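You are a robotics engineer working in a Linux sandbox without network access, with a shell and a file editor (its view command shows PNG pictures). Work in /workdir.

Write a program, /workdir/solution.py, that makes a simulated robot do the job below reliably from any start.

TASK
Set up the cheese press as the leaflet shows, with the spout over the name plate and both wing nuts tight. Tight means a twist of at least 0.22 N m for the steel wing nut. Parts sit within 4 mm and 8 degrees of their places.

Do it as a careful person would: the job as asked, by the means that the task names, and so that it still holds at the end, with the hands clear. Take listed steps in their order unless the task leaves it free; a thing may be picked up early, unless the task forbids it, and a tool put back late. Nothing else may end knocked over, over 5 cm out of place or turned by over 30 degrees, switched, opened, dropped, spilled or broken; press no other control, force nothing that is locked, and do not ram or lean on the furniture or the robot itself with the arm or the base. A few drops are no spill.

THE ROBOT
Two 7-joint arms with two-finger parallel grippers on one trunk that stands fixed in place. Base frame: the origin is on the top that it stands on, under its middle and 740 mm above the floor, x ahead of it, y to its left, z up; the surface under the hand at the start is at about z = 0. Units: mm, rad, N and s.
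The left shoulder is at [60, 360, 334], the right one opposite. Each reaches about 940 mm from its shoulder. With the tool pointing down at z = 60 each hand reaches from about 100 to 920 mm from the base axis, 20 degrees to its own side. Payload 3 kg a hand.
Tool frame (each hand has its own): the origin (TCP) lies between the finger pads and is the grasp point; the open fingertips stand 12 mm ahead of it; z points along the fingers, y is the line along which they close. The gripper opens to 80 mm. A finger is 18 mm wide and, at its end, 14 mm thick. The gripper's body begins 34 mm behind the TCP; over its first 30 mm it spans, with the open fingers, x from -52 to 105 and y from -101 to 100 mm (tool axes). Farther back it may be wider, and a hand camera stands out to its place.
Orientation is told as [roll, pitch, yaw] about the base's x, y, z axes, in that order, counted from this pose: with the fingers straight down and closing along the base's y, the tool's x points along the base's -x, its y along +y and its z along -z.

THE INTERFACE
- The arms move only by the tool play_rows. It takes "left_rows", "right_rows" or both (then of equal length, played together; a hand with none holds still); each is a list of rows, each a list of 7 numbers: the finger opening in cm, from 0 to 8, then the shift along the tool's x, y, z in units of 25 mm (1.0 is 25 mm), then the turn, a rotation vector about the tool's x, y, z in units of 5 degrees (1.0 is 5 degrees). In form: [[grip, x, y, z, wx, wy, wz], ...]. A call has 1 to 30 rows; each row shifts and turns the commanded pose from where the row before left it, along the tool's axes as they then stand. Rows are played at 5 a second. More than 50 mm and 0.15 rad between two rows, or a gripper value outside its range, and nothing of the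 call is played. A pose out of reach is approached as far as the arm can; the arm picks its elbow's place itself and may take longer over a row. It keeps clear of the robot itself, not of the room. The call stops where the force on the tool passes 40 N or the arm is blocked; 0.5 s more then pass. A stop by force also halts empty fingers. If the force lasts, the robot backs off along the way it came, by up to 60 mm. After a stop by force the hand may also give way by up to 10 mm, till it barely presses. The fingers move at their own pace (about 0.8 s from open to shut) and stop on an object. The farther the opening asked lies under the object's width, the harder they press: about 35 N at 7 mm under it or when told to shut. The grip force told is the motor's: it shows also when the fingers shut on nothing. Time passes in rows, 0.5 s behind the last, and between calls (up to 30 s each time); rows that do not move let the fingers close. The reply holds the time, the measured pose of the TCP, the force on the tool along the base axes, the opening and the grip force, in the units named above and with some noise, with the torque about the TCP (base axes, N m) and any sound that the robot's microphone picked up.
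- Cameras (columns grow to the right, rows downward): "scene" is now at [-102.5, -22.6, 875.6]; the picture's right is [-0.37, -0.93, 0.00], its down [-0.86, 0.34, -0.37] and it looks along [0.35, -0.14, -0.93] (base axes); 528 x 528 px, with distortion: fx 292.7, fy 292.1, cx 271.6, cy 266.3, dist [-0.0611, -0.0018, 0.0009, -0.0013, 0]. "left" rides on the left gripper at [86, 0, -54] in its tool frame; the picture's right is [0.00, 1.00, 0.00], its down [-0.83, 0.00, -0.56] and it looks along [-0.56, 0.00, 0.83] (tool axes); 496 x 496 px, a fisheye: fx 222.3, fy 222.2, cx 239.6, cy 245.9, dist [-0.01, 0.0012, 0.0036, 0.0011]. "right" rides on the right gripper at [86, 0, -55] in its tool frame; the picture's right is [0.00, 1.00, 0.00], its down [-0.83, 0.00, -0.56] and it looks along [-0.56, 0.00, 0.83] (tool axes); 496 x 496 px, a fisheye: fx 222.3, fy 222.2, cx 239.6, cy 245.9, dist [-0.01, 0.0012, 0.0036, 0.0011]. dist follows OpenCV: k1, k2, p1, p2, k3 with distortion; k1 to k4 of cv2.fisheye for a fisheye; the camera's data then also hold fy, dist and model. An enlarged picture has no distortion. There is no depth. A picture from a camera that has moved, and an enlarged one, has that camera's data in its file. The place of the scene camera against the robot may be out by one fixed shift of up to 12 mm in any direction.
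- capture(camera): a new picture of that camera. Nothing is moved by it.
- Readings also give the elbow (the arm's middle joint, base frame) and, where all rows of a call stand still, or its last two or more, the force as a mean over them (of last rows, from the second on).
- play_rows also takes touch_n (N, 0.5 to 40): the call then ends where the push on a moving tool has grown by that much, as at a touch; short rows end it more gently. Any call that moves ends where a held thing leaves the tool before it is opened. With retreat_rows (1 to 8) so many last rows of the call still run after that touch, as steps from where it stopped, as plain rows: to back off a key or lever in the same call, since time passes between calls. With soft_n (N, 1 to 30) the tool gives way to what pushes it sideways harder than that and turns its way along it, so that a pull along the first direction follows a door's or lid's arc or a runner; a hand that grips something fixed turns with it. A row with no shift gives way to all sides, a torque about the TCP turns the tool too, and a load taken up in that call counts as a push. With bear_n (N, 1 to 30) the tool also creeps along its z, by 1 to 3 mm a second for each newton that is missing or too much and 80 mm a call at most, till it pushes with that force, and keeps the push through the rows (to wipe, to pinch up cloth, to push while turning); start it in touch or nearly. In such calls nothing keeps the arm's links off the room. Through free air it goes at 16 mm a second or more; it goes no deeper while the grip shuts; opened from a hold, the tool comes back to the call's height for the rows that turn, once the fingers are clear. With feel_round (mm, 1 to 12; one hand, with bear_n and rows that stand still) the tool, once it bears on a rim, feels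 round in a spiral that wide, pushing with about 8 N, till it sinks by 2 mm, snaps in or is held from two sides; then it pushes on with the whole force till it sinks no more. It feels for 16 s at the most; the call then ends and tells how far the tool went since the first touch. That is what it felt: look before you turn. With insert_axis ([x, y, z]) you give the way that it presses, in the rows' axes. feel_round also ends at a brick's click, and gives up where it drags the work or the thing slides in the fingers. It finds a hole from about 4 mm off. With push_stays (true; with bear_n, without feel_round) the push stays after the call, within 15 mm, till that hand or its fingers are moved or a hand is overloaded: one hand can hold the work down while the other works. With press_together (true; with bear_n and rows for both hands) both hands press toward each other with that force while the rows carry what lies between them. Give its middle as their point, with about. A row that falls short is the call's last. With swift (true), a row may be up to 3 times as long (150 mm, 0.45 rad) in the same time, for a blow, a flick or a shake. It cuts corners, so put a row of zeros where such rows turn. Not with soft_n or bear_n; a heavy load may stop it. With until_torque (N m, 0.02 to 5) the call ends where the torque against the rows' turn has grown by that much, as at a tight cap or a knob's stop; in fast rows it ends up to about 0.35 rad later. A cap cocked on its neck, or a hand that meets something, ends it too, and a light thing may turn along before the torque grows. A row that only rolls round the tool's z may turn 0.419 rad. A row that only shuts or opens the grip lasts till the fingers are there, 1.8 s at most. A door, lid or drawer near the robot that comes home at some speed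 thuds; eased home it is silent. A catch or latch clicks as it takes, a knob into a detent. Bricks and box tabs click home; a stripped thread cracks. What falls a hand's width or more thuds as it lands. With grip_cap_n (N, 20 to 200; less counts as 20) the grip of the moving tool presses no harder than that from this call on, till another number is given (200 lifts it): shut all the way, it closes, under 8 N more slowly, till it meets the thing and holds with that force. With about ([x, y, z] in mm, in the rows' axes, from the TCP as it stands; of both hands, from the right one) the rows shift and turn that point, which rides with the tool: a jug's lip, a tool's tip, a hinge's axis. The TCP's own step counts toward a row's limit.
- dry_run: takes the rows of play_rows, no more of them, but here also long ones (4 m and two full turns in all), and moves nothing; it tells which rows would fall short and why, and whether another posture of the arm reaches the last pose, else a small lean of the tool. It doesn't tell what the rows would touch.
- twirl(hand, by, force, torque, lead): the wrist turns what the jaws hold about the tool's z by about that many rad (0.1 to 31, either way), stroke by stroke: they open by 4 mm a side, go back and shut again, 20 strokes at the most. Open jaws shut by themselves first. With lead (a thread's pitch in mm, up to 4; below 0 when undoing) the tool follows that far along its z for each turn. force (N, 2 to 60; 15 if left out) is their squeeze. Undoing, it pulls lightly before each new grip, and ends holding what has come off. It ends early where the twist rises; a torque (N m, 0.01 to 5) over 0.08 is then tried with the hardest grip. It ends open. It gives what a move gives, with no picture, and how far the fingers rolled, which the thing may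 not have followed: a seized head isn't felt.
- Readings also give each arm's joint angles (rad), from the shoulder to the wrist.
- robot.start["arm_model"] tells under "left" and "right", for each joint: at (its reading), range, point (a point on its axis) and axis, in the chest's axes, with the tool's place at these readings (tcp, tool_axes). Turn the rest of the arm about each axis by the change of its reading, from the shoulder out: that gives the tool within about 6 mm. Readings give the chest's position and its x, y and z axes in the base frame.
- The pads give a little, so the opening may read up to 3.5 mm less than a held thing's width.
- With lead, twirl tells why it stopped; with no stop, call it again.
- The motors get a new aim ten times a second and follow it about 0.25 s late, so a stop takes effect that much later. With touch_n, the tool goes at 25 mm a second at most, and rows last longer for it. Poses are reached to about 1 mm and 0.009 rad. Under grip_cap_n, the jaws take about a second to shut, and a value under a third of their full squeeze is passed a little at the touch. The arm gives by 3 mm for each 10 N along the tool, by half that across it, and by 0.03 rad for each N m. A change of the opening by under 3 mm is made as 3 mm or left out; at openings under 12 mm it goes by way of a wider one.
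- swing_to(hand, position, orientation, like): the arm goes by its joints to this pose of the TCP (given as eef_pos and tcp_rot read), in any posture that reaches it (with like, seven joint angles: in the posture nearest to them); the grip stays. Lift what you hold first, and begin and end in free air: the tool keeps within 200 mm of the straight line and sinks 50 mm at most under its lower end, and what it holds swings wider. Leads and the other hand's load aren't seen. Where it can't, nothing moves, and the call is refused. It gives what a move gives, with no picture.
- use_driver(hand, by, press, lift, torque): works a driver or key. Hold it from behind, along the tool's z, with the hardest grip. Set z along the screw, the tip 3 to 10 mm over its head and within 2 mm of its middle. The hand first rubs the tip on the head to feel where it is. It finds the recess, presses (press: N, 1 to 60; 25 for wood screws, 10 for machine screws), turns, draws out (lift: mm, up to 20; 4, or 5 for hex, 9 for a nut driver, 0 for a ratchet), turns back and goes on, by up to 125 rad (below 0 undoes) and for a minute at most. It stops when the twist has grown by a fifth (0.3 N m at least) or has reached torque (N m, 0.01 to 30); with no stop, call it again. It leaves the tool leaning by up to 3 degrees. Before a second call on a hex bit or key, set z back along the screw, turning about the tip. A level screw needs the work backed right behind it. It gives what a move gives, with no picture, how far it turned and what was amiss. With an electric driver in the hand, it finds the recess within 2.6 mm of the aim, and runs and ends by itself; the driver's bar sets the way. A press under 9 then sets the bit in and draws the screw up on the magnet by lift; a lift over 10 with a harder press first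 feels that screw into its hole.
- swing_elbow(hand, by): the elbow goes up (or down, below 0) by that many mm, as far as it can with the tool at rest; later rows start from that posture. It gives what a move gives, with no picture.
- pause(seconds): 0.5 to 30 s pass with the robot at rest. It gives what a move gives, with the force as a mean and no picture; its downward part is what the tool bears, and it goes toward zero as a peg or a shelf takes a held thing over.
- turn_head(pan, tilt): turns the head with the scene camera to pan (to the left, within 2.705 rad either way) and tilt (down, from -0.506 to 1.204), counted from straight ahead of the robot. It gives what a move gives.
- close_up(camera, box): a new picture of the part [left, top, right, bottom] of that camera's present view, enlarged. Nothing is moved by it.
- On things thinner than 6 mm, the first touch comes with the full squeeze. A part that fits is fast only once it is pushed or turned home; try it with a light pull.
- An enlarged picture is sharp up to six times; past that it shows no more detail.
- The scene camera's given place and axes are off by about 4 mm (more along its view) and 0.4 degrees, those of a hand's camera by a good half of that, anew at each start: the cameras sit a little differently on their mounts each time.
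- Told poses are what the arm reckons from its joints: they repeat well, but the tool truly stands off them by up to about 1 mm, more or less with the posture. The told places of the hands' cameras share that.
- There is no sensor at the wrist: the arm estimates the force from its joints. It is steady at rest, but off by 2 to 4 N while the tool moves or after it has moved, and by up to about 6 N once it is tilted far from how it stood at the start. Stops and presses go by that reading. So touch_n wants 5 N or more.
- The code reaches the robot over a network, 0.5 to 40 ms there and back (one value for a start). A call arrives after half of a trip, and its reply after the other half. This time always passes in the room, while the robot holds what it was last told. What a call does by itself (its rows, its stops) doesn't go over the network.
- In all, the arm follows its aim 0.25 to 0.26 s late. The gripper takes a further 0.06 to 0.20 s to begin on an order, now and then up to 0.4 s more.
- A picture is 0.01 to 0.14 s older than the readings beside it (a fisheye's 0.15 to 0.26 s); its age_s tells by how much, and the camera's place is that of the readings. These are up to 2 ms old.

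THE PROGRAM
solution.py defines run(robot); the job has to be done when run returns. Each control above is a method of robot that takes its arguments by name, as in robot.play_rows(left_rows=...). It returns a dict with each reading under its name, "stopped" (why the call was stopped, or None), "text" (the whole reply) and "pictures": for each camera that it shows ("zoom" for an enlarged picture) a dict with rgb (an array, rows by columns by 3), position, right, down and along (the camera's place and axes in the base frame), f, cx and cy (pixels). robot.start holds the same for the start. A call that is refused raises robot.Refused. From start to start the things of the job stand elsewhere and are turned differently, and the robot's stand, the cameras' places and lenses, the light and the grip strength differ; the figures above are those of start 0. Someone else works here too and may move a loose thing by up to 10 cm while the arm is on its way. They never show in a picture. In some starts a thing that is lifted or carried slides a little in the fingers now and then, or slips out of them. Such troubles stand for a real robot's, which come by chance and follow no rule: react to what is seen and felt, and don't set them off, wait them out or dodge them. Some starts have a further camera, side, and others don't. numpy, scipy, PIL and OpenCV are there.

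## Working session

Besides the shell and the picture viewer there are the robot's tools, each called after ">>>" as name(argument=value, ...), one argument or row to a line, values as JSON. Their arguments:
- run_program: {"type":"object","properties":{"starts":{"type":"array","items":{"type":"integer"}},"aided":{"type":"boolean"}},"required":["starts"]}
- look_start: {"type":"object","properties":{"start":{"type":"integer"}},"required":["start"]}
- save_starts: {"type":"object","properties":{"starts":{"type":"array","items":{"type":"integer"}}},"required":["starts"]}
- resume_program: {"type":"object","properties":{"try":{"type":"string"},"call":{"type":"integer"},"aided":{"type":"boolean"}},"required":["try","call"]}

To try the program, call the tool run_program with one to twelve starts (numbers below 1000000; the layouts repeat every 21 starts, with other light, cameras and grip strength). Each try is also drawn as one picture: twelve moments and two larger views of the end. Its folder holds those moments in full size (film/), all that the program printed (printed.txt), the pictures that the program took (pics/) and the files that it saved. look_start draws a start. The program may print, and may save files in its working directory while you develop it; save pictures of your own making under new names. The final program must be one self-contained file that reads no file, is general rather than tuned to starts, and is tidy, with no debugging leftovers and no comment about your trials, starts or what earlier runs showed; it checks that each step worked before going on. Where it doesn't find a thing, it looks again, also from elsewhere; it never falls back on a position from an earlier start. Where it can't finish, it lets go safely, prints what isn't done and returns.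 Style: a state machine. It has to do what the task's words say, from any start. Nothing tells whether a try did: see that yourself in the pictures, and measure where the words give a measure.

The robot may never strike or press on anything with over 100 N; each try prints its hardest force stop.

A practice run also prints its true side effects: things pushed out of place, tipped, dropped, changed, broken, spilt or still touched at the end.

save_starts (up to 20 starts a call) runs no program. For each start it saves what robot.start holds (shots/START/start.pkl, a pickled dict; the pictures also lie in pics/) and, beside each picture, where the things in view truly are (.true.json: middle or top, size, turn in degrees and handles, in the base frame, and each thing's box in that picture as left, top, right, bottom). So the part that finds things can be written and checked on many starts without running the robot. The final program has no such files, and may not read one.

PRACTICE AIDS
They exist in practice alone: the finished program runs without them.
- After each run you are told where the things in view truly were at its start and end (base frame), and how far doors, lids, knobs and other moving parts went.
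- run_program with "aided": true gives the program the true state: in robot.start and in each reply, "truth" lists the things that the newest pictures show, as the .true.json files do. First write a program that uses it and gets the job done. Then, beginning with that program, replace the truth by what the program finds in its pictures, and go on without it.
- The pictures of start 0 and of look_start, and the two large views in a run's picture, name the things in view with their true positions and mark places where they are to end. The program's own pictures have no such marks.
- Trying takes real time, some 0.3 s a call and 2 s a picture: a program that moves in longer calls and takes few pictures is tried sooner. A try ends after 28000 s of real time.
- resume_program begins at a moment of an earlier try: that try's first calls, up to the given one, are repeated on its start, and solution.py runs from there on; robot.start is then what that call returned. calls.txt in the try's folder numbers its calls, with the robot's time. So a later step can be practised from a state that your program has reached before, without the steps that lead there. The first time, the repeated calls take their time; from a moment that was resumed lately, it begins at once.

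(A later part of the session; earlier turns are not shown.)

```bash
cd /workdir && cat src/f_see.py src/g_kind.py
```

```text
# ---------------------------------------------------------------------------------------------
# Pictures, and fitting shapes to them
# ---------------------------------------------------------------------------------------------
def tones(rgb):
    """Brightness, redness and yellowness as logarithms, so that exposure and cast only shift them."""
    red, green, blue = cv2.split(np.log(rgb.astype(np.float32) + 6))
    return cv2.merge([(red + 2 * green + blue) / 4, red - green, (red + green) / 2 - blue])


class View:
    """A picture's tones with its camera, and what is known to stand in the way."""

    def __init__(self, tone, camera, focal, centre, bend=None, cover=NOTHING):
        self.tone, self.camera, self.cover = tone, camera, cover
        self.focal, self.centre, self.bend = np.array(focal, float), np.array(centre, float), bend
        self.cache = {}

    @classmethod
    def of(cls, picture, shift=NONE, cover=NOTHING):
        axes = np.column_stack([picture[name] for name in ("right", "down", "along")])
        camera = Pose(picture["position"] + shift, Rotation.from_matrix(axes).as_matrix())
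        return cls(tones(picture["rgb"]), camera, (picture["f"], picture.get("fy", picture["f"])),
                   (picture["cx"], picture["cy"]), picture.get("dist"), cover)

    def project(self, points):
        """Pixels of the points, and which of them lie in the picture."""
        local = (points - self.camera.p) @ self.camera.R
        if self.bend is None:
            plane, inside = local[..., :2] / np.maximum(local[..., 2:], 1), local[..., 2] > 1
        else:
            off = np.linalg.norm(local[..., :2], axis=-1, keepdims=True) + 1e-9
            angle = np.arctan2(off, local[..., 2:])
            plane = local[..., :2] / off * angle * np.polyval([*self.bend[::-1], 1], angle ** 2)
            inside = angle[..., 0] < FISHEYE_ANGLE
        pixels = plane * self.focal + self.centre
        return pixels, inside & (pixels > 1).all(-1) & (pixels < np.array(self.tone.shape[1::-1]) - 2).all(-1)

    def place(self, pixels, z):
        """Where the rays of a picture without distortion meet the height z."""
        plane = (np.asarray(pixels, float) - self.centre) / self.focal
        rays = np.concatenate([plane, np.ones_like(plane[..., :1])], -1) @ self.camera.R.T
        return self.camera.p + rays * (z - self.camera.p[2]) / rays[..., 2:]

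    def grain(self, points, directions):
        """Millimetres per pixel at the points, along the directions."""
        return 0.1 / (np.linalg.norm(self.project(points + 0.1 * directions)[0] - self.project(points)[0], axis=-1) + 1e-9)

    def blurred(self, blur):
        if ("tone", blur) not in self.cache:
            self.cache["tone", blur] = cv2.GaussianBlur(self.tone * EDGE_TONES, (0, 0), blur)
        return self.cache["tone", blur]

    def grain_field(self, blur):
        """The direction of the edges as vectors of the doubled angle, near 1 long on a clear edge."""
        if ("field", blur) not in self.cache:
            dx, dy = (cv2.Sobel(self.blurred(blur), -1, *order, scale=blur / 8) for order in ((1, 0), (0, 1)))
            xx, yy, xy = (dx * dx).sum(2), (dy * dy).sum(2), (dx * dy).sum(2)
            field = cv2.merge([xx - yy, 2 * xy]) / (xx + yy + FAINT_EDGE ** 2)[..., None]
            self.cache["field", blur] = cv2.GaussianBlur(field, (0, 0), blur * 0.7)
        return self.cache["field", blur]

    def outline(self, shape, cover=NOTHING):
        outline = shape.outline(self.camera.p, self.cover + cover)
        inside = self.project(outline[0])[1]
        return [column[inside] for column in outline]


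FISHEYE_ANGLE = 1.05
EDGE_TONES = np.array([1.0, 2.0, 1.2], np.float32)
FAINT_EDGE = 0.03
SEEN = 0.5
BLURS = np.array([0.8, 1.3, 2.0, 3.0, 4.5, 7.0])


def sample(image, pixels):
    """The image at rows of pixels."""
    return cv2.remap(image, pixels.astype(np.float32), None, cv2.INTER_LINEAR, borderMode=cv2.BORDER_REPLICATE)


def blur_for(pixels):
    return float(BLURS[np.abs(np.log(BLURS / pixels)).argmin()])


def edge_offsets(view, points, tangents, across, reach):
    """For each edge sample, how far across it the picture's edge lies (mm), and how clear that is."""
    grain = view.grain(points, across)
    reach = np.maximum(reach, 2.5 * grain)
    blur = blur_for(np.median(reach / grain) / 7)
    steps = np.linspace(-1, 1, 25)
    ends = [view.project(points + way * reach[:, None] * across)[0] for way in (-1, 0, 1)]
    along = unit(view.project(points + 0.1 * tangents)[0] - ends[1] + 1e-9) * blur * 1.5
    pixels = ends[1][:, None] + (ends[2] - ends[0])[:, None] / 2 * steps[:, None]
    profile = sum(sample(view.blurred(blur), pixels + way * along[:, None]) for way in (-1, 0, 1)) / 3
    slope = np.linalg.norm(np.gradient(profile, axis=1), axis=2) * (12 * blur * grain / reach)[:, None]
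    left, middle, right = slope[:, :-2], slope[:, 1:-1], slope[:, 2:]
    clear = middle ** 2 / (middle ** 2 + FAINT_EDGE ** 2) * ((middle > left) & (middle >= right))
    rows, best = np.arange(len(points)), (clear * middle ** 0.3 * np.exp(-1.5 * steps[1:-1] ** 2)).argmax(1)
    left, middle, right = left[rows, best], middle[rows, best], right[rows, best]
    between = np.clip((right - left) / (2 * (2 * middle - left - right) + 1e-9), -0.5, 0.5)
    return (steps[best + 1] + between / 12) * reach, clear[rows, best], grain


@dataclass
class Fit:
    pose: Pose
    match: float
    count: float


ON_TABLE = np.array([20.0, 20, 0, 0, 0, 0.3])
ROUND_ON_TABLE = np.array([20.0, 20, 0, 0, 0, 0])


def refine(shape, pose, views, freedom, reach, axes=np.eye(3), cover=NOTHING):
    """Moves the shape onto the pictures' edges. The freedom gives the spread of its shifts and turns in the axes."""
    middle = shape.edges[:, :3].mean(0)
    total, match, count = np.zeros(6), 0.0, 0.0
    for span in (*np.geomspace(reach, min(reach, 0.9), 5), 0.9):
        centre, placed, rows = pose.apply(middle), shape.at(pose), []
        for view in views:
            points, tangents, across, weight, _ = view.outline(placed, cover)
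            if len(points) > 3:
                offset, clear, grain = edge_offsets(view, points, tangents, across, span)
                levers = np.hstack([across @ axes, np.cross(points - centre, across) @ axes]) * freedom
                rows.append(np.column_stack([levers, offset, weight, clear, np.maximum(grain * 0.8, span / 4 + 0.1)]))
        if not rows:
            return Fit(pose, 0.0, 0.0)
        rows = np.vstack(rows)
        levers, (offset, weight, clear, noise) = rows[:, :6], rows[:, 6:].T
        step = np.zeros(6)
        for width in (4.0, 2.5, 1.5, 1.5):
            trust = weight * clear / (1 + ((offset - levers @ step) / (width * noise)) ** 2) ** 2 / (3 * noise) ** 2
            step = np.linalg.solve(levers.T * trust @ levers + np.eye(6), levers.T * trust @ offset - total)
        total += step
        rot = turn(axes @ (step * freedom)[3:], 1.0)
        pose = Pose(centre + axes @ (step * freedom)[:3] + rot @ (pose.p - centre), rot @ pose.R)
        count = weight.sum()
        match = (weight * clear * np.exp(-((offset - levers @ step) / (2 * noise)) ** 2)).sum() / count
    return Fit(pose, match, count)


def scan(shape, guesses, view, reach, cover=NOTHING, keep=3):
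    """Slides each guess over the level ground within the reach; gives the poses that meet the most edges."""
    found = []
    grain = float(view.grain(guesses[0].p, view.camera.R[:, 0]))
    pitch = max(reach / 9, 1.5 * grain)
    field = view.grain_field(blur_for(0.6 * pitch / grain))
    line_of = np.arange(-np.ceil(reach / pitch), np.ceil(reach / pitch) + 1) * pitch
    shifts = np.array([(x, y, 0) for x in line_of for y in line_of if np.hypot(x, y) <= reach + pitch])
    for guess in guesses:
        points, tangents, _, weight, _ = view.outline(shape.at(guess), cover)
        if len(points) < 8:
            continue
        pixels = view.project(points)[0]
        along, east, north = ((view.project(points + way * 0.1)[0] - pixels) * 10 for way in (tangents, *np.eye(3)[:2]))
        angle = 2 * np.arctan2(along[:, 0], -along[:, 1])
        moved = pixels + shifts[:, :1, None] * east + shifts[:, 1:2, None] * north
        score = np.einsum("gnk,kn->g", sample(field, moved), weight * [np.cos(angle), np.sin(angle)]) / (weight.sum() + 5)
        for _ in range(2):
            best = score.argmax()
            found.append((score[best], guess.shifted(shifts[best])))
            score[np.linalg.norm(shifts - shifts[best], axis=1) < 3 * pitch] = -1
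    return [pose for _, pose in sorted(found, key=lambda entry: -entry[0])[:keep]], pitch


def plan_view(views, x_range, y_range):
    """Blends pictures from one place into one that looks straight down, a millimetre of the table a pixel."""
    eye = views[0].camera.p
    x, y = np.meshgrid(np.arange(*x_range, dtype=np.float32), np.arange(*y_range, dtype=np.float32)[::-1])
    ground = np.stack([x, y, np.zeros_like(x)], -1)
    total, weights = np.zeros(ground.shape, np.float32), np.zeros(x.shape, np.float32)
    for view in views:
        pixels, inside = view.project(ground)
        tone = sample(view.tone, pixels)
        shared = inside & (weights > 0)
        if shared.any():
            tone += np.median(total[shared][::17] / weights[shared][::17, None] - tone[shared][::17], axis=0)
        border = np.minimum(pixels, np.array(view.tone.shape[1::-1]) - pixels).min(-1)
        weight = inside * (np.clip(border / 30, 0, 1) * (view.focal[0] / 300) ** 3 if view.bend is None else 0.01)
        total += tone * weight[..., None]
        weights += weight
    camera = Pose(eye, np.diag([1.0, -1.0, -1.0]))
    return View(total / (weights[..., None] + 1e-9), camera, (eye[2], eye[2]), (eye[0] - x[0, 0], y[0, 0] - eye[1]),
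                cover=views[0].cover)
# ---------------------------------------------------------------------------------------------
# The things of the job
# ---------------------------------------------------------------------------------------------
# Colours as tones against the table's, with their spread.
WOOD = ((0.58, -0.15, -0.09), (0.25, 0.06, 0.10))
METAL = ((0.40, -0.30, -0.46), (0.45, 0.08, 0.10))
WHITE = ((0.75, -0.29, -0.40), (0.45, 0.09, 0.16))
GREEN = ((0.00, -0.80, -0.36), (0.80, 0.25, 0.25))
REDWOOD = ((-0.14, 0.07, 0.00), (0.14, 0.04, 0.08))
BARE = ((0.00, 0.00, 0.00), (0.30, 0.07, 0.11))
ANY_BARE = ((-0.05, 0.00, 0.00), (0.25, 0.06, 0.08))

ON_SIDE = Pose(NONE, turn((1, 0, 0), np.pi / 2))
HALF_TURN = flat(0, 0, 0, np.pi)


@dataclass
class Rest:
    """A way to lie on the table. The period is the turn after which it looks the same; 0 if it always does."""
    pose: Pose
    period: float


@dataclass(eq=False)
class Grasp:
    """The tool's pose in the thing's frame, and how much less liked it is than the best."""
    pose: Pose
    cost: float
    seats: bool = True


@dataclass(eq=False)
class Kind:
    """Spins are the poses under which it stays the same; width is the gap of the jaws on it."""
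    name: str
    shape: Shape
    colour: tuple
    rests: list
    spins: list = None
    grasps: list = None
    opening: float = 0.0
    width: tuple = None
    balls: np.ndarray = None
    tilt: float = 1.5

    @property
    def middle(self):
        return (self.shape.corners.min(0) + self.shape.corners.max(0)) / 2

    @property
    def size(self):
        return float(np.linalg.norm(self.shape.corners - self.middle, axis=1).max())

    def load(self, grip, gap=None):
        """The load of a hand that holds it, with the thing at the pose grip in the tool frame."""
        return Load(gap or self.width[1], np.column_stack([grip.apply(self.balls[:, :3]), self.balls[:, 3]]), self.tilt)


def resting(shape, rot, period):
    corners = shape.corners @ rot.T
    return Rest(Pose(-at_height((corners.min(0) + corners.max(0)) / 2, corners[:, 2].min()), rot), period)


def twice(shape):
    return shape + shape.at(HALF_TURN)


def yaws(count):
    return [flat(0, 0, 0, 2 * np.pi * k / count) for k in range(count)]


def balls(radius, *centres):
    return np.array([(*centre, radius) for centre in np.vstack(centres)])


def pinches(point, yaw, leans, by_tips=0, cost=0.0):
    """Grasps round the point. A low thing is taken by the tips' lower corner, as it lies (1) or as it stands (-1)."""
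    grasps = []
    for lean in leans:
        rot, slant = tool_down(yaw, lean), np.sin(2 * lean)
        on_pad = np.array([4 * slant * by_tips, 0, 5 + 2 * abs(slant)]) if by_tips else NONE
        grasps.append(Grasp(Pose(point - rot @ on_pad, rot), cost + min(abs(lean), 0.8) * (3.0 if lean > 0 else 4.0)))
    return grasps


def spare(grasps, rest=ORIGIN):
    """Grasps, given for the thing in that rest, that only serve to bring it out of a cramped place."""
    return [Grasp(rest.inverse() @ grasp.pose, grasp.cost + 1, False) for grasp in grasps]


def leaflet_shape():
    to_card = Pose(NONE, np.array([[0, 0, 1], [1, 0, 0], [0, 1, 0]], float))
    return slab([(-96.5, 0), (96.5, 0), (66, 265)], -209, 209, 12).at(to_card)


ROD = drum(ROD_R, BOARD_TOP, ROD_TOP, 8, 1).at(flat(ROD_X, 0))
BOARD = box((-BOARD_HALF[0], BOARD_HALF[0]), (-BOARD_HALF[1], BOARD_HALF[1]), (0, BOARD_TOP), 6, 2.2)
WING_OUTLINE = [(7.3, 11.5), (8.3, 3), (15.2, 4.7), (20.8, 12.5), (20.8, 20.4), (15.7, 22.9), (11.4, 20.4)]
TRAY_SHAPE = (drum(TRAY_R, 0, TRAY_TOP, 5, 0.6, TRAY_R - 3.3, TRAY_FLOOR) + marks(ring(50, 9.5, 6))
              + drum(4.7, TRAY_R, SPOUT_END, 2).at(ON_SIDE.shifted(UP * 10.5)))
HOOP_SHAPE = drum(HOOP_R, 0, HOOP_TOP, 5, 0, HOOP_R - HOOP_WALL, CURD_TOP)
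FOLLOWER_SHAPE = drum(DISC_R, 0, DISC_TOP, 4, 0.5) + drum(KNOB_R, DISC_TOP, KNOB_TOP, 3, 3)
PUSHER_SHAPE = drum(PUSHER_R, 0, PUSHER_TOP, 2.5, 1) + marks(ring(KNOB_R + 1, 0, 2, -1, -1))
BEAM_SHAPE = (box((-BEAM_HALF[0], BEAM_HALF[0]), (-BEAM_HALF[1], BEAM_HALF[1]), (0, BEAM_TOP), 4)
              + twice(marks(ring(BEAM_HOLE_R, BEAM_TOP, 1.5, -1), ring(BEAM_HOLE_R, 0, 1.5, -1, -1)).at(flat(ROD_X, 0))))
SPRING_SHAPE = drum(SPRING_R, 0, SPRING_TOP, 1.5, 0, SPRING_BORE_R, -5) + marks(ring(SPRING_BORE_R, 0, 1.5, -1, -1))
NUT_SHAPE = drum(BOSS_R, 0, BOSS_TOP, 2, 1) + twice(slab(WING_OUTLINE, -1, 1, 2.1).at(ON_SIDE))
ROD_END = drum(ROD_R, ROD_TOP - 17, ROD_TOP, 1.2, 1)
ROD_END.edges = ROD_END.edges[ROD_END.edges[:, 8] >= 0]
LEANS = (0.0, 0.3, -0.3, 0.55, -0.55, 0.8, -0.8, 1.0, -1.0, 1.25, -1.25, 1.57, -1.57)

LEAFLET = Kind("leaflet", leaflet_shape(), WHITE, [Rest(ORIGIN, 2 * np.pi)])
BASE = Kind("base", BOARD + twice(ROD), WOOD, [Rest(ORIGIN, np.pi)])
TRAY = Kind("drip tray", TRAY_SHAPE, METAL, [Rest(ORIGIN, 2 * np.pi)], [ORIGIN],
            [grasp for angle in np.radians(np.arange(-60, 241, 15)) for side in (np.pi / 2, -np.pi / 2)
             for grasp in pinches(yawed(angle) @ (TRAY_R - 1, 0, 22), angle + side, LEANS[:5])],
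            16, (1.5, 7), balls(18, circle(50, 10, 8), [(0, -80, 10)]), 0.35)
HOOP = Kind("curd hoop", HOOP_SHAPE, WHITE, [Rest(ORIGIN, 0), resting(HOOP_SHAPE, ON_SIDE.R, 2 * np.pi)], yaws(24),
            [grasp for yaw in (0, np.pi) for grasp in pinches((0, HOOP_R - 1.5, 70), yaw, LEANS[:9])],
            16, (1.5, 7), balls(19, circle(29, 15, 6), circle(29, 55, 6)), 0.35)
FOLLOWER = Kind("follower", FOLLOWER_SHAPE, WOOD, [Rest(ORIGIN, 0)], yaws(24),
                pinches((0, 0, 30), 0, LEANS[:5]) + spare(pinches((0, 0, 30), 0, LEANS[5:8])), 45, (20, 26), balls(14, circle(30, 10, 6)), 0.9)
PUSHER = Kind("pusher", PUSHER_SHAPE, REDWOOD, [Rest(ORIGIN, 0), resting(PUSHER_SHAPE, ON_SIDE.R, 2 * np.pi)],
              yaws(24), pinches((0, 0, 41), 0, LEANS), 66, (37, 44), balls(25, [(0, 0, 18)]), 0.9)
BEAM = Kind("beam", BEAM_SHAPE, WOOD, [Rest(ORIGIN, np.pi), resting(BEAM_SHAPE, ON_SIDE.R, np.pi)], yaws(2),
            [grasp for x in (0, -45, 45) for grasp in pinches((x, 0, 17), 0, LEANS[:5], cost=abs(x) / 18)]
            + spare(grasp for x in (-80, -40, 0, 40, 80) for grasp in pinches((x, 0, 17), 0, LEANS[:7], cost=abs(x) / 30)),
            58, (31, 37), balls(19, [(x, 0, 11) for x in range(-96, 97, 24)]), 0.6)
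SPRING = Kind("spring", SPRING_SHAPE, GREEN, [Rest(ORIGIN, 0), resting(SPRING_SHAPE, ON_SIDE.R, np.pi)],
              [spin @ end for spin in yaws(24) for end in (ORIGIN, Pose(UP * SPRING_TOP, TOOL_DOWN))],
              pinches((0, 0, 23), 0, LEANS, 1), 40, (14, 20), balls(11, [(0, 0, 9)]))
NUT = Kind("wing nut", NUT_SHAPE, METAL,
           [resting(NUT_SHAPE, turn((0, 1, 0), roll) @ ON_SIDE.R, 2 * np.pi) for roll in (0, 0.37, -0.37)]
           + [Rest(ORIGIN, np.pi)], yaws(2),
           [grasp for skew in (0, 0.37, -0.37) for grasp in pinches((0, 0, WING_GRIP), np.pi / 2 + skew, LEANS, 1,
                                                                    8 * abs(skew))]
           + spare((grasp for yaw in np.radians([0, -18, 18, 90, 76, 104])
                    for grasp in pinches((0, -WING_GRIP if np.sin(yaw) > 0.5 else -9, 0), yaw, LEANS[:7], -1, 1)), ON_SIDE),
           56, (11, 44), balls(10, [(0, 0, 7)]))


@dataclass(eq=False)
class Thing:
    kind: Kind
    pose: Pose
    match: float = 1.0
    on_press: bool = False

    @property
    def shape(self):
        return self.kind.shape.at(self.pose)

    @property
    def middle(self):
        return self.pose.apply(self.kind.middle)

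    @property
    def solids(self):
        return [prism_round(hull, hull[:, 2].min(), hull[:, 2].max(), 2) for hull in self.shape.hulls]
```

```bash
cd /workdir && cat src/h_find.py src/i_room.py dev/aid.py dev/res.py
```

```text
# ---------------------------------------------------------------------------------------------
# Finding the things on the table
# ---------------------------------------------------------------------------------------------
TABLE_X, TABLE_LENGTH, WALL_GAP = (-80.0, 775.0), 1395.0, 70.0
CELL = 3
ROBOT_SHAPE = drum(62, 0, 140, 99) + drum(40, 0, 450, 99) + together(
    (box((-95, 85), (-100, 100), (0, 40), 99) + drum(78, 0, 140, 99).at(flat(50, 0))
     + drum(68, 0, 450, 99).at(flat(60, 0))).at(flat(0, y)) for y in (-360, 360))


def likeness(tone, colour):
    mean, spread = np.array(colour, np.float32)
    return np.exp(-0.5 * (((tone - mean) / spread) ** 2).sum(-1))


def paint(image, pixels, value):
    cv2.fillConvexPoly(image, cv2.convexHull(np.clip(pixels, -9999, 9999).round().astype(np.int32)), value)


def disc(radius):
    return cv2.getStructuringElement(cv2.MORPH_ELLIPSE, (2 * int(radius) + 1,) * 2)


def on_table(points, table, margin):
    """Which points lie on the table, whose left edge is at y = table."""
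    x, y = points[..., 0], points[..., 1]
    return (x > TABLE_X[0] + margin) & (x < TABLE_X[1] - margin) & (y > table - TABLE_LENGTH + margin) & (y < table - margin)


class Chart:
    """A plan view with its tones against the table's, and the part of it that is not yet accounted for."""

    def __init__(self, view):
        self.view = view
        tone = cv2.resize(view.tone, None, fx=1 / CELL, fy=1 / CELL, interpolation=cv2.INTER_AREA)
        cells = np.stack(np.meshgrid(np.arange(tone.shape[1]), np.arange(tone.shape[0])), -1)
        self.ground = view.place(cells * CELL + (CELL - 1) / 2, 0)
        x, y = self.ground[..., 0], self.ground[..., 1]
        table = np.median(tone[(x > 130) & (x < 520) & (np.abs(y) < 450)], axis=0)
        for _ in range(2):
            bare = (likeness(tone - table, BARE) ** 2 + 1e-3)[..., None] * np.ones(3, np.float32)
            table = cv2.GaussianBlur(tone * bare, (0, 0), 45 / CELL) / cv2.GaussianBlur(bare, (0, 0), 45 / CELL)
            table = np.median(table[(x > 130) & (x < 520) & (np.abs(y) < 450)], axis=0) * 0.2 + table * 0.8
        self.plain, self.tone = tone, tone - table
        self.open = np.ones(x.shape, np.uint8)
        self.account_for(view.cover + ROBOT_SHAPE)

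    def cells(self, points):
        return (self.view.project(points)[0] - (CELL - 1) / 2) / CELL

    def silhouette(self, shape):
        inside = np.zeros_like(self.open)
        for hull in shape.hulls:
            paint(inside, self.cells(hull), 1)
        return inside

    def account_for(self, shape, margin=0):
        self.open &= 1 - cv2.dilate(self.silhouette(shape), disc(margin / CELL))

    def left_edge(self):
        """The y of the table's edge along the wall."""
        x, y = self.ground[0, :, 0], self.ground[3:-3, 0, 1]
        rows = np.median(self.plain[:, (x > 130) & (x < 700), 1:], axis=1)
        step = np.linalg.norm(rows[6:] - rows[:-6], axis=1) + np.linalg.norm(rows[4:-2] - rows[2:-4], axis=1)
        return y[(step * (y > 420)).argmax()]

    def clutter(self, table, width):
        """Solids round the unknown things of that width or more, which are then accounted for."""
        strange = (likeness(self.tone, ANY_BARE) < 0.25) & (self.ground[..., 0] > 140) & on_table(self.ground, table, 6)
        strange = cv2.morphologyEx(strange * self.open, cv2.MORPH_OPEN, disc(1))
        strange = cv2.morphologyEx(cv2.morphologyEx(strange, cv2.MORPH_CLOSE, disc(3)), cv2.MORPH_OPEN, disc(2))
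        count, labels = cv2.connectedComponents(strange)
        solids = []
        for patch in (labels == label for label in range(1, count)):
            inner = 2 * CELL * cv2.distanceTransform(patch.astype(np.uint8), cv2.DIST_L2, 3).max()
            if inner >= width:
                points = self.ground[patch]
                paint(self.open, self.cells(np.vstack([points + shift for shift in circle(10, 0, 8)])), 0)
                if points[:, 1].mean() * self.view.camera.p[1] > 0:
                    solids.append(prism_round(points, 0, min(175, 3.5 * inner), 12))
        return solids

    def guesses(self, kind, rest, table, keep):
        """Poses at which the kind's colour fills its outline and ends there."""
        like = likeness(self.tone, kind.colour) * self.open
        hulls = [rest.pose.apply(hull) for hull in kind.shape.hulls[:1 if kind is BASE else None]]
        if kind is LEAFLET:
            hulls = box((-210, 210), (-96.5, -72), (0, 24), 99).hulls
        height = np.vstack(hulls)[:, 2].max() * 0.75
        scale = self.view.camera.p[2] / (self.view.camera.p[2] - height) / CELL
        size = int(np.linalg.norm(np.vstack(hulls)[:, :2], axis=1).max() * scale) + 7
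        angles = np.arange(0, max(rest.period, 0.01), np.pi / 18 if size > 40 else np.pi / 9)
        if kind is LEAFLET:
            angles = np.radians(np.arange(-120, -59, 3))
        scores = []
        for yaw in angles:
            inside = np.zeros((2 * size + 1,) * 2, np.uint8)
            for hull in hulls:
                paint(inside, (hull @ yawed(yaw).T)[:, :2] * (scale, -scale) + size, 1)
            around = cv2.dilate(inside, disc(6)) - cv2.dilate(inside, disc(2))
            scores.append(cv2.filter2D(like, -1, inside / inside.sum() - around / around.sum(),
                                       borderType=cv2.BORDER_CONSTANT))
        score, yaw = np.max(scores, 0), angles[np.argmax(scores, 0)]
        places = self.view.camera.p + (self.ground - self.view.camera.p) / (scale * CELL)
        score *= on_table(places, table, 22)
        found = []
        while len(found) < keep and score.max() > 0.12:
            peak = np.unravel_index(score.argmax(), score.shape)
            found.append((score[peak], flat(*places[peak][:2], 0, yaw[peak])))
            cv2.circle(score, (int(peak[1]), int(peak[0])), min(size - 2, 14), 0, -1)
        return found

    def colour_share(self, thing):
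        """How well the open part of the thing's outline is filled with its colour, and how much of it is open."""
        inside = self.silhouette(thing.shape)
        shown = (inside & self.open) > 0
        return likeness(self.tone[shown], thing.kind.colour).sum() / (shown.sum() + 1), shown.sum() / (inside.sum() + 1)


def locate(shape, guesses, views, reach, freedom, cover=NOTHING):
    """The best fit of the shape near the guesses."""
    starts, pitch = [], 0.0
    for view in views:
        more, step = scan(shape, guesses, view, reach, cover)
        starts, pitch = starts + more, max(pitch, step)
    fits = [refine(shape, start, views, freedom, 1.5 * pitch, cover=cover) for start in starts]
    return max(fits, key=lambda fit: fit.match * fit.count / (fit.count + 10), default=Fit(guesses[0], 0.0, 0.0))


def turns_of(kind, rest, spot):
    """Poses that a rough guess of a resting thing may stand for."""
    if kind is TRAY:
        angles = np.arange(0, 2 * np.pi, 0.08)
    elif not rest.period:
        angles = [0.0]
    elif kind in (LEAFLET, BASE, BEAM):
        angles = np.arange(-3, 4) * 0.035
    else:
        angles = np.add.outer(np.arange(0, rest.period, np.pi), np.arange(-2, 3) * 0.17).ravel()
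    return [spot @ flat(0, 0, 0, yaw) @ rest.pose for yaw in angles]


def find(kind, charts, table, known, rests):
    """All that looks like the kind in the charts, best first."""
    cover, found = together(thing.shape for thing in known), []
    for rest in rests:
        guesses = sorted(((*guess, chart) for chart in charts for guess in chart.guesses(kind, rest, table, 8)),
                         key=lambda guess: -guess[0])
        for score, spot, chart in guesses[:12]:
            if score < 0.45 * guesses[0][0]:
                break
            freedom = ON_TABLE if rest.period else ROUND_ON_TABLE
            fit = locate(kind.shape, turns_of(kind, rest, spot), [chart.view], 30 if kind is LEAFLET else 14, freedom, cover)
            thing = Thing(kind, fit.pose)
            share, shown = chart.colour_share(thing)
            thing.match = fit.match * min(1, share / 0.35) * min(1, shown / 0.8) * fit.count / (fit.count + 5)
            found.append(thing)
    return sorted(found, key=lambda thing: -thing.match)


def pick_out(kind, count, charts, table, known, doubted=()):
    """Up to so many things of the kind, which are then accounted for. Other rests are tried if the first is poor."""
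    def worth(thing):
        return thing.match * 0.7 ** sum(k is kind and np.linalg.norm(p - thing.middle) < 15 for k, p in doubted)

    found = []
    for rests in (kind.rests[:1], kind.rests[1:]):
        found = sorted(found + find(kind, charts, table, known, rests), key=worth, reverse=True)
        best = []
        for thing in found:
            if worth(thing) > 0.35 and all(np.linalg.norm(thing.middle - other.middle) > 17 for other in best):
                best.append(thing)
        if len(best) >= count and worth(best[count - 1]) > 0.7:
            break
    for thing in best[:count]:
        for chart in charts:
            chart.account_for(thing.shape, 6)
    return best[:count]


# ---------------------------------------------------------------------------------------------
# The hand cameras
# ---------------------------------------------------------------------------------------------
CAMERA = np.array([86.0, 0.0, -54.0])
# The borders of one finger's black pad in the tool frame, with the jaws wide open.
PAD_LINES = np.array([[(7.5, 50.1, -3.95), (8.0, 49.75, 8.1)], [(5.8, 48.95, -4.9), (-8.7, 48.95, -4.9)],
                      [(7.45, 43, 10.6), (7.45, 48, 10.6)], [(-9.95, 42, -4.85), (-9.95, 48, -4.85)]])
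PADS = marks(*(line(a * (1, side, 1), b * (1, side, 1), NONE, NONE, 0.6) for a, b in PAD_LINES for side in (1, -1)))


class Eye:
    """A hand's camera, with the shift that corrects its told place."""

    def __init__(self, hand):
        self.hand, self.shift = hand, NONE

    def view(self, picture):
        return View.of(picture, self.hand.pose.R @ self.shift, gripper_shape(self.hand.gap).at(self.hand.pose))

    def wide(self):
        self.hand.link.call("pause", seconds=0.5)
        return self.view(self.hand.link.call("capture", camera=self.hand.side)["pictures"][self.hand.side])

    def zoom(self, wide, points):
        pixels, last = wide.project(points)[0], len(wide.tone) - 1
        half = np.clip(np.ptp(pixels, axis=0).max() / 2, 25, last / 2)
        middle = np.clip((pixels.min(0) + pixels.max(0)) / 2, half, last - half)
        region = [int(value) for value in (*(middle - half), *(middle + half))]
        return self.view(self.hand.link.call("close_up", camera=self.hand.side, box=region)["pictures"]["zoom"])

    def views(self, wide, shape, margin):
        """An enlarged view of the shape if it shows small; else the wide one, and enlarged ones of its small pieces."""
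        def small(hulls, size):
            grown = [np.vstack([hull + shift for shift in circle(margin, 0, 4)]) for hull in hulls]
            shown = [(points, *wide.project(points)) for points in grown]
            return [self.zoom(wide, points) for points, pixels, inside in shown
                    if inside.all() and np.ptp(pixels, axis=0).max() < size]

        return small([shape.corners], 200) or [wide, *small(shape.hulls, 80)]

    def plan_view(self):
        wide = self.wide()
        x, y = wide.camera.p[:2].round()
        outward = 1 if self.hand.side == "left" else -1
        tiles = [self.zoom(wide, circle(325, 0, 8, x + dx, y + outward * dy)[1::2])
                 for dx in (-170, 230) for dy in (-480, -90, 300)]
        return plan_view([wide, *tiles], (-100, 900), (y - 660, y + 660))

    def calibrate(self):
        """Finds the camera's true place from where it sees the open fingers."""
        self.hand.jaws(80)
        self.shift = NONE
        view = self.zoom(self.wide(), self.hand.pose.apply([(0, -58, 0), (0, 58, 0)]))
        view.cover, tool = NOTHING, self.hand.pose
        fit = max((refine(PADS, tool @ flat(0, y, z), [view], np.array([4, 4, 4, 0, 0, 0.0]), 2.5, tool.R)
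                   for y in (-3, 0, 3) for z in (-3, 0, 3)), key=lambda fit: fit.match)
        if fit.match < 0.6:
            raise Trouble(f"the {self.hand.side} camera does not show the fingers")
        self.shift = -tool.inverse().apply(fit.pose.p)


# ---------------------------------------------------------------------------------------------
# What is known of the room
# ---------------------------------------------------------------------------------------------
BACK_WALL = prism(1275, 0, 0, 2000, 0, (500, 2000))


class Room:
    def __init__(self):
        self.table = None
        self.leaflet = None
        self.base = None
        self.clutter = []
        self.loose = []
        self.placed = []
        self.doubted = []

    @property
    def press(self):
        return [self.base, *self.placed]

    @property
    def things(self):
        return [thing for thing in (self.leaflet, *self.press, *self.loose) if thing]

    def cover(self, *left_out):
        return together(thing.shape for thing in self.things if thing not in left_out)

    def solids(self):
        """The solids that the arms keep clear of, by the thing that they belong to."""
        solids = {thing: thing.solids for thing in (*self.loose, *self.placed)}
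        if self.table is not None:
            solids["room"] = [BACK_WALL, prism(0, self.table + WALL_GAP + 1000, 0, 2000, 0, (2000, 1000)), *self.clutter]
        if self.base:
            solids["board"], solids["rods"] = self.base.solids[:1], self.base.solids[1:]
            solids["pegs"] = [prism(*peg[:2], 0, PEG_TOP, 4) for peg in self.base.pose.apply(PEGS)]
        if self.leaflet:
            pose = self.leaflet.pose
            solids["leaflet"] = [prism(*pose.p[:2], 0, 268, 4, (214, 96.5), pose.yaw, 0.58)]
        return solids

    def move_press(self, change):
        for thing in self.press:
            thing.pose = change @ thing.pose

    def fit_press(self, views, reach, cover=NOTHING):
        """Fits the base with all that is on it; it counts as moved only if it is seen well."""
        pose = self.base.pose
        whole = together(thing.shape for thing in self.press).at(pose.inverse())
        fit = locate(whole, [pose], views, reach, ON_TABLE, cover + self.cover(*self.press))
        if fit.match > SEEN and fit.count > 40:
            self.move_press(fit.pose @ pose.inverse())
            return True
        return False

    def greyness(self, view, side):
        """By how much the middle of a long side of the base is less yellow than its ends; nan if it is hidden."""
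        def yellowness(xs):
            points = self.base.pose.apply([(x, side * (BOARD_HALF[1] + 2), z) for x in xs for z in (11, 16, 21)])
            pixels, shown = view.project(points)
            shown &= ~(view.cover + self.cover(self.base)).hides(view.camera.p, points)
            return np.median(sample(view.tone, pixels[None, shown])[0, :, 2]) if shown.mean() > 0.3 else np.nan

        return yellowness([*range(-112, -66, 4), *range(68, 113, 4)]) - yellowness(range(-44, 45, 4))

    def refit(self, thing, views, reach):
        """Fits a thing to close views near where it was seen; tells whether it is there."""
        kind, cover = thing.kind, self.cover(thing, *([self.base] if thing.on_press else []))
        spot = flat(*thing.middle[:2])
        turned = [spot @ flat(0, 0, 0, yaw) @ spot.inverse() @ thing.pose for yaw in np.array([0, -0.6, 0.6]) * reach / kind.size]
        fit = locate(kind.shape, turned, views, reach, ON_TABLE, cover)
        fit = refine(kind.shape, fit.pose, views, ON_TABLE, 2, cover=cover)
        doubts = sum(k is kind and np.linalg.norm(p - thing.middle) < 15 for k, p in self.doubted)
        if fit.match < SEEN * 0.9 ** doubts:
            return False
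        thing.pose = fit.pose
        return True

    def survey(self, views, wanted):
        """Finds the base, the wanted kinds and what else stands on the table."""
        charts = [Chart(view) for view in views]
        if self.table is None:
            self.table = charts[0].left_edge()
        self.loose, self.clutter, known = [], [], []

        def look_for(kind, count=1):
            found = pick_out(kind, count, charts, self.table, known, self.doubted) if count else []
            known.extend(found)
            return found

        self.leaflet = next(iter(look_for(LEAFLET)), self.leaflet)
        if self.base is None:
            self.base = next(iter(look_for(BASE)), None)
        elif not self.fit_press(views, 8):
            for base in pick_out(BASE, 1, charts, self.table, known):
                turned = wrap(base.pose.yaw - self.base.pose.yaw, np.pi)
                self.move_press(flat(*base.pose.p, self.base.pose.yaw + turned) @ self.base.pose.inverse())
        if self.base:
            known.extend(thing for thing in self.press if thing not in known)
            for chart in charts:
                chart.account_for(together(thing.shape for thing in self.press), 6)
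        for kinds, width in (((TRAY, HOOP, BEAM, FOLLOWER), 62), ((SPRING, NUT, PUSHER), 18)):
            for kind in kinds:
                self.loose += look_for(kind, wanted.count(kind))
            self.clutter += [solid for chart in charts for solid in chart.clutter(self.table, width)]

    def free_spots(self, thing, count):
        """Well spread places on the table with room for the thing, each with its cost."""
        spots = np.array([(x, y, 10.0) for x in range(170, 621, 30) for y in range(-660, 661, 30)])
        solids = [solid for owner, own in self.solids().items() if owner is not thing for solid in own]
        free = prism_distance(spots, solids + ROBOT_SOLIDS) - thing.kind.size
        cost = (np.linalg.norm(spots[:, :2] - (400, 0.4 * self.base.pose.p[1]), axis=1) / 130
                + np.maximum(0, 70 - free) / 25)
        cost[(free < 15) | ~on_table(spots, self.table, thing.kind.size + 60)] = np.inf
        found = []
        while len(found) < count and np.isfinite(cost.min()):
            best = cost.argmin()
            found.append((spots[best, :2], cost[best]))
            cost[np.linalg.norm(spots - spots[best], axis=1) < 110] = np.inf
        return found


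import time as _time, pickle as _pickle
np.set_printoptions(precision=2,suppress=True,linewidth=200)
_LOG=[None]; _N=[0]; _P=[0]; _REC=[]; _SNAP=[]; _JOB=[None]; _ST=['']
KINDS={'cheese press leaflet':LEAFLET,'press base':BASE,'drip tray':TRAY,'curd hoop':HOOP,'press beam':BEAM,'follower disc':FOLLOWER,'press spring':SPRING,'steel wing nut':NUT,'pusher block':PUSHER}
BYNAME={k.name:k for k in KINDS.values()}
def log(*a):
    if _LOG[0] is None: _LOG[0]=open('log.txt','w')
    print(*a,file=_LOG[0],flush=True)
_print=print
def print(*a,**k):
    _print(*a,**k)
    if 'file' not in k: log('!!',*a)
_call=Link.call
def _logged(self,name,**kw):
    _N[0]+=1
    try: r=_call(self,name,**kw)
    except Trouble as e:
        log('  #%d'%_N[0],name,'REFUSED',e,kw if name=='swing_to' else ''); raise
    if r.get('truth'): self.truth=r['truth']
    if name in('capture','close_up'):
        _P[0]+=1; log('  #%d pic %d %s'%(_N[0],_P[0],kw))
        _REC.append(dict(tag=_ST[0],call=_N[0],cam=kw['camera'],zoom=name=='close_up',truth=r.get('truth'),snap=snapshot(_JOB[0]),readings={k:v for k,v in self.readings.items() if k.startswith(('left_','right_'))}))
    h=kw.get('hand') or ('left' if 'left_rows' in kw else 'right' if 'right_rows' in kw else None)
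    if h and h+'_eef_pos' in r:
        ex=[l[:130] for l in r['text'].split('\n') if not l.startswith(('xx','left_','right_','chest','head','time','left joints','right joints'))]
        opt={k:v for k,v in kw.items() if k not in('left_rows','right_rows','hand','position','orientation','like')}
        log('  #%d %s %s t%.1f p%s r%s F%s T%s g%.1f/%.0f'%(_N[0],name[:5],h[0],r['time'],r[h+'_eef_pos'],r[h+'_tcp_rot'],r[h+'_wrist_force'],r[h+'_wrist_torque'],r[h+'_finger_gap'],r[h+'_grasp_force']),opt or '',ex or '', 'qerr %.2f'%np.abs(np.array(r[h+'_joint angles'])-kw['like']).max() if 'like' in kw else '',np.array(r[h+'_joint angles']) if 'like' in kw else '')
    return r
Link.call=_logged
def _pp(p): return None if p is None else (p.p.tolist(),p.R.tolist())
def _up(p): return None if p is None else Pose(np.array(p[0]),np.array(p[1]))
def _tp(t): return None if t is None else (t.kind.name,_pp(t.pose),t.on_press)
def _tu(t): return None if t is None else Thing(BYNAME[t[0]],_up(t[1]),1.0,t[2])
def snapshot(j):
    r=j.room; p=j.plan
    return dict(table=r.table,leaflet=_tp(r.leaflet),base=_tp(r.base),clutter=[tuple(map(float,c)) for c in r.clutter],loose=[_tp(t) for t in r.loose],placed=[_tp(t) for t in r.placed],
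      doubted=[(k.name,q.tolist()) for k,q in r.doubted],shift=[j.eyes[h].shift.tolist() for h in j.hands],opening=[h.opening for h in j.hands],aims=[_pp(h.aim) for h in j.hands],
      flags={k:(list(v) if isinstance(v,list) else v) for k,v in vars(j).items() if isinstance(v,(bool,int,float)) or k=='to_tighten'},poses={k:_pp(getattr(j,k)) for k in('aim','grip','grip_seen')},
      plan=p and dict(thing=_tp(p.thing),index=r.loose.index(p.thing) if p.thing in r.loose else None,pose=_pp(p.pose),grasp=_pp(p.grasp),side=p.pick.hand.side,pick=p.pick.entry.tolist(),idle=p.pick.idle.tolist(),put=p.put.entry.tolist(),aims=[(_pp(a),float(c)) for a,c in p.aims],to_press=p.to_press))
def restore(j,s):
    r=j.room; r.table=s['table']; r.leaflet=_tu(s['leaflet']); r.base=_tu(s['base']); r.clutter=list(s['clutter']); r.loose=[_tu(t) for t in s['loose']]; r.placed=[_tu(t) for t in s['placed']]
    r.doubted=[(BYNAME[k],np.array(q)) for k,q in s['doubted']]
    for h,sh,o,a in zip(j.hands,s['shift'],s['opening'],s['aims']): j.eyes[h].shift=np.array(sh); h.opening=o; h.aim=_up(a); h.load=Load(h.gap)
    for k,v in s['flags'].items(): setattr(j,k,v)
    for k,v in s['poses'].items(): setattr(j,k,_up(v))
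    p=s['plan']
    if p:
        h=next(h for h in j.hands if h.side==p['side']); t=_tu(p['thing']) if p['index'] is None else r.loose[p['index']]
        j.plan=Plan(0,t,_up(p['pose']),_up(p['grasp']),Reach(h,0,np.array(p['pick']),np.array(p['idle']),0),Reach(h,0,np.array(p['put']),np.array(p['idle']),0),[(_up(a),c) for a,c in p['aims']],p['to_press'])
        if j.grip: h.load=t.kind.load(j.grip,h.gap)
    j.planner.solids=r.solids()
def vs(kind,pose):
    T=[t for t in getattr(_JOB[0].link,'truth',None) or [] if KINDS.get(t['name']) is kind]; m=pose.apply(kind.middle)
    if not T: return 'at %s'%m.round(1)
    t=min(T,key=lambda t:np.linalg.norm(t['centre']-m))
    return 'at %s err %s yaw %.0f/%s tilt %.0f/%s'%(m.round(1),(m-t['centre']).round(1),np.degrees(pose.yaw),t['yaw'],np.degrees(np.arccos(np.clip(pose.R[2,2],-1,1))),t['tilt'])
def _wrap(cls,name,after):
    f=getattr(cls,name)
    def g(self,*a,**k):
        r=f(self,*a,**k); after(self,r,*a); return r
    setattr(cls,name,g)
_LAST=[None]
_refine=refine
def refine(*a,**k):
    _LAST[0]=_refine(*a,**k); return _LAST[0]
_locate=locate
def locate(shape,guesses,views,reach,*a,**k):
    f=_locate(shape,guesses,views,reach,*a,**k); _LAST[0]=f
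    if _ST[0]!='survey': log('   locate m%.2f n%.0f moved %s %.1fdeg'%(f.match,f.count,(f.pose.p-guesses[0].p).round(1),np.degrees(wrap(f.pose.yaw-guesses[0].yaw))))
    return f
_wrap(Room,'refit',lambda s,r,t,*a:log('=refit',t.kind.name,r,'m%.2f n%.0f'%(_LAST[0].match,_LAST[0].count),vs(t.kind,t.pose)))
_wrap(Room,'fit_press',lambda s,r,*a:log('=press',r,vs(BASE,s.base.pose)))
_wrap(Room,'greyness',lambda s,r,v,side:log('=grey',side,r))
_wrap(Room,'survey',lambda s,r,*a:[log('=found',t.kind.name,'%.2f'%t.match,vs(t.kind,t.pose)) for t in s.things]+[log('=clutter',s.table,np.array(s.clutter).round(0).tolist())])
_wrap(Job,'fit_in_hand',lambda s,r,*a:_FH.append(round(float(r.match),2)))
_FH=[]
def _gl(s,r,*a):
    log('=grip',s.plan.thing.kind.name,_FH,s.grip.p.round(1),vs(s.plan.thing.kind,s.hand.pose@s.grip)); _FH.clear()
_wrap(Job,'check_grip',_gl)
_wrap(Job,'let_in',lambda s,r,*a:log('=let_in',s.step.kind.name,r,'foot %.1f'%s.hand.pose.apply(s.grip.p)[2]))
_wrap(Job,'sight_nut',lambda s,r,f,n:log('=nut',vs(NUT,n.pose),'z %.1f'%n.pose.p[2]))
_wrap(Job,'choose',lambda s,r:log('=plan',s.plan.thing.kind.name,s.hand.side,'cost %.1f (%.1f %.1f)'%(s.plan.cost,s.plan.pick.cost,s.plan.put.cost),'press' if s.plan.to_press else 'RELAY','grasp',s.plan.grasp.p.round(0),'lean %.2f'%np.arccos(-s.plan.grasp.R[2,2]),s.plan.pick.entry,s.plan.put.entry))
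def _state(name):
    f=getattr(Job,name)
    def g(self):
        _ST[0]=name; _SNAP.append((_N[0],name,snapshot(self))); t=_time.process_time()
        log('STATE',name,'call',_N[0],'t%.0f'%self.link.readings['time'],'placed',len(self.room.placed),'setbacks',self.setbacks)
        try: return f(self)
        finally: log('   cpu %s %.1f'%(name,_time.process_time()-t))
    setattr(Job,name,g)
for _s in State:
    if _s is not State.DONE: _state(_s.name.lower())
RANGES=[[-2.86234, 2.86234], [-1.72788, 1.72788], [-2.86234, 2.86234], [0.10472, 3.03687], [-2.86234, 2.86234], [-0.57596, 3.12414], [-3.64774, 2.07694]]
RESUME=None
def _dump():
    _pickle.dump(_REC,open('rec.pkl','wb')); _pickle.dump(_SNAP,open('states.pkl','wb'))
def guard(seconds):
    import threading,os,sys
    def stop():
        _print('GUARD: out of real time',flush=True); _dump()
        import faulthandler; faulthandler.dump_traceback(file=sys.stdout); sys.stdout.flush(); os._exit(3)
    t=threading.Timer(seconds,stop); t.daemon=True; t.start()
GUARD=3600
def run(robot):
    guard(GUARD)
    robot.start.setdefault('arm_model',{h:{'range':RANGES} for h in('left','right')})
    job=_JOB[0]=Job(robot); job.link.truth=robot.start.get('truth')
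    if RESUME:
        _N[0],name,snap=RESUME; restore(job,snap); job.start=lambda:State[name.upper()]
    try: job.run()
    finally:
        _dump()
        if robot.start.get('truth') is not None: log('END',[(t['name'],t['centre'],t['yaw'],t['tilt']) for t in job.link.call('capture',camera='scene')['truth']])
# usage: python3 dev/res.py RUN CALL  -> writes dev/resume.py
import pickle,sys
S=pickle.load(open(f'/workdir/runs/{sys.argv[1]}/states.pkl','rb'))
if len(sys.argv)<3: print([(n,s) for n,s,_ in S]); sys.exit()
s=[s for s in S if s[0]==int(sys.argv[2]) and (len(sys.argv)<4 or s[1]==sys.argv[3])][0]
open('/workdir/dev/resume.py','w').write('RESUME=_pickle.loads(%r)\n'%pickle.dumps(s)); print(s[:2])
```

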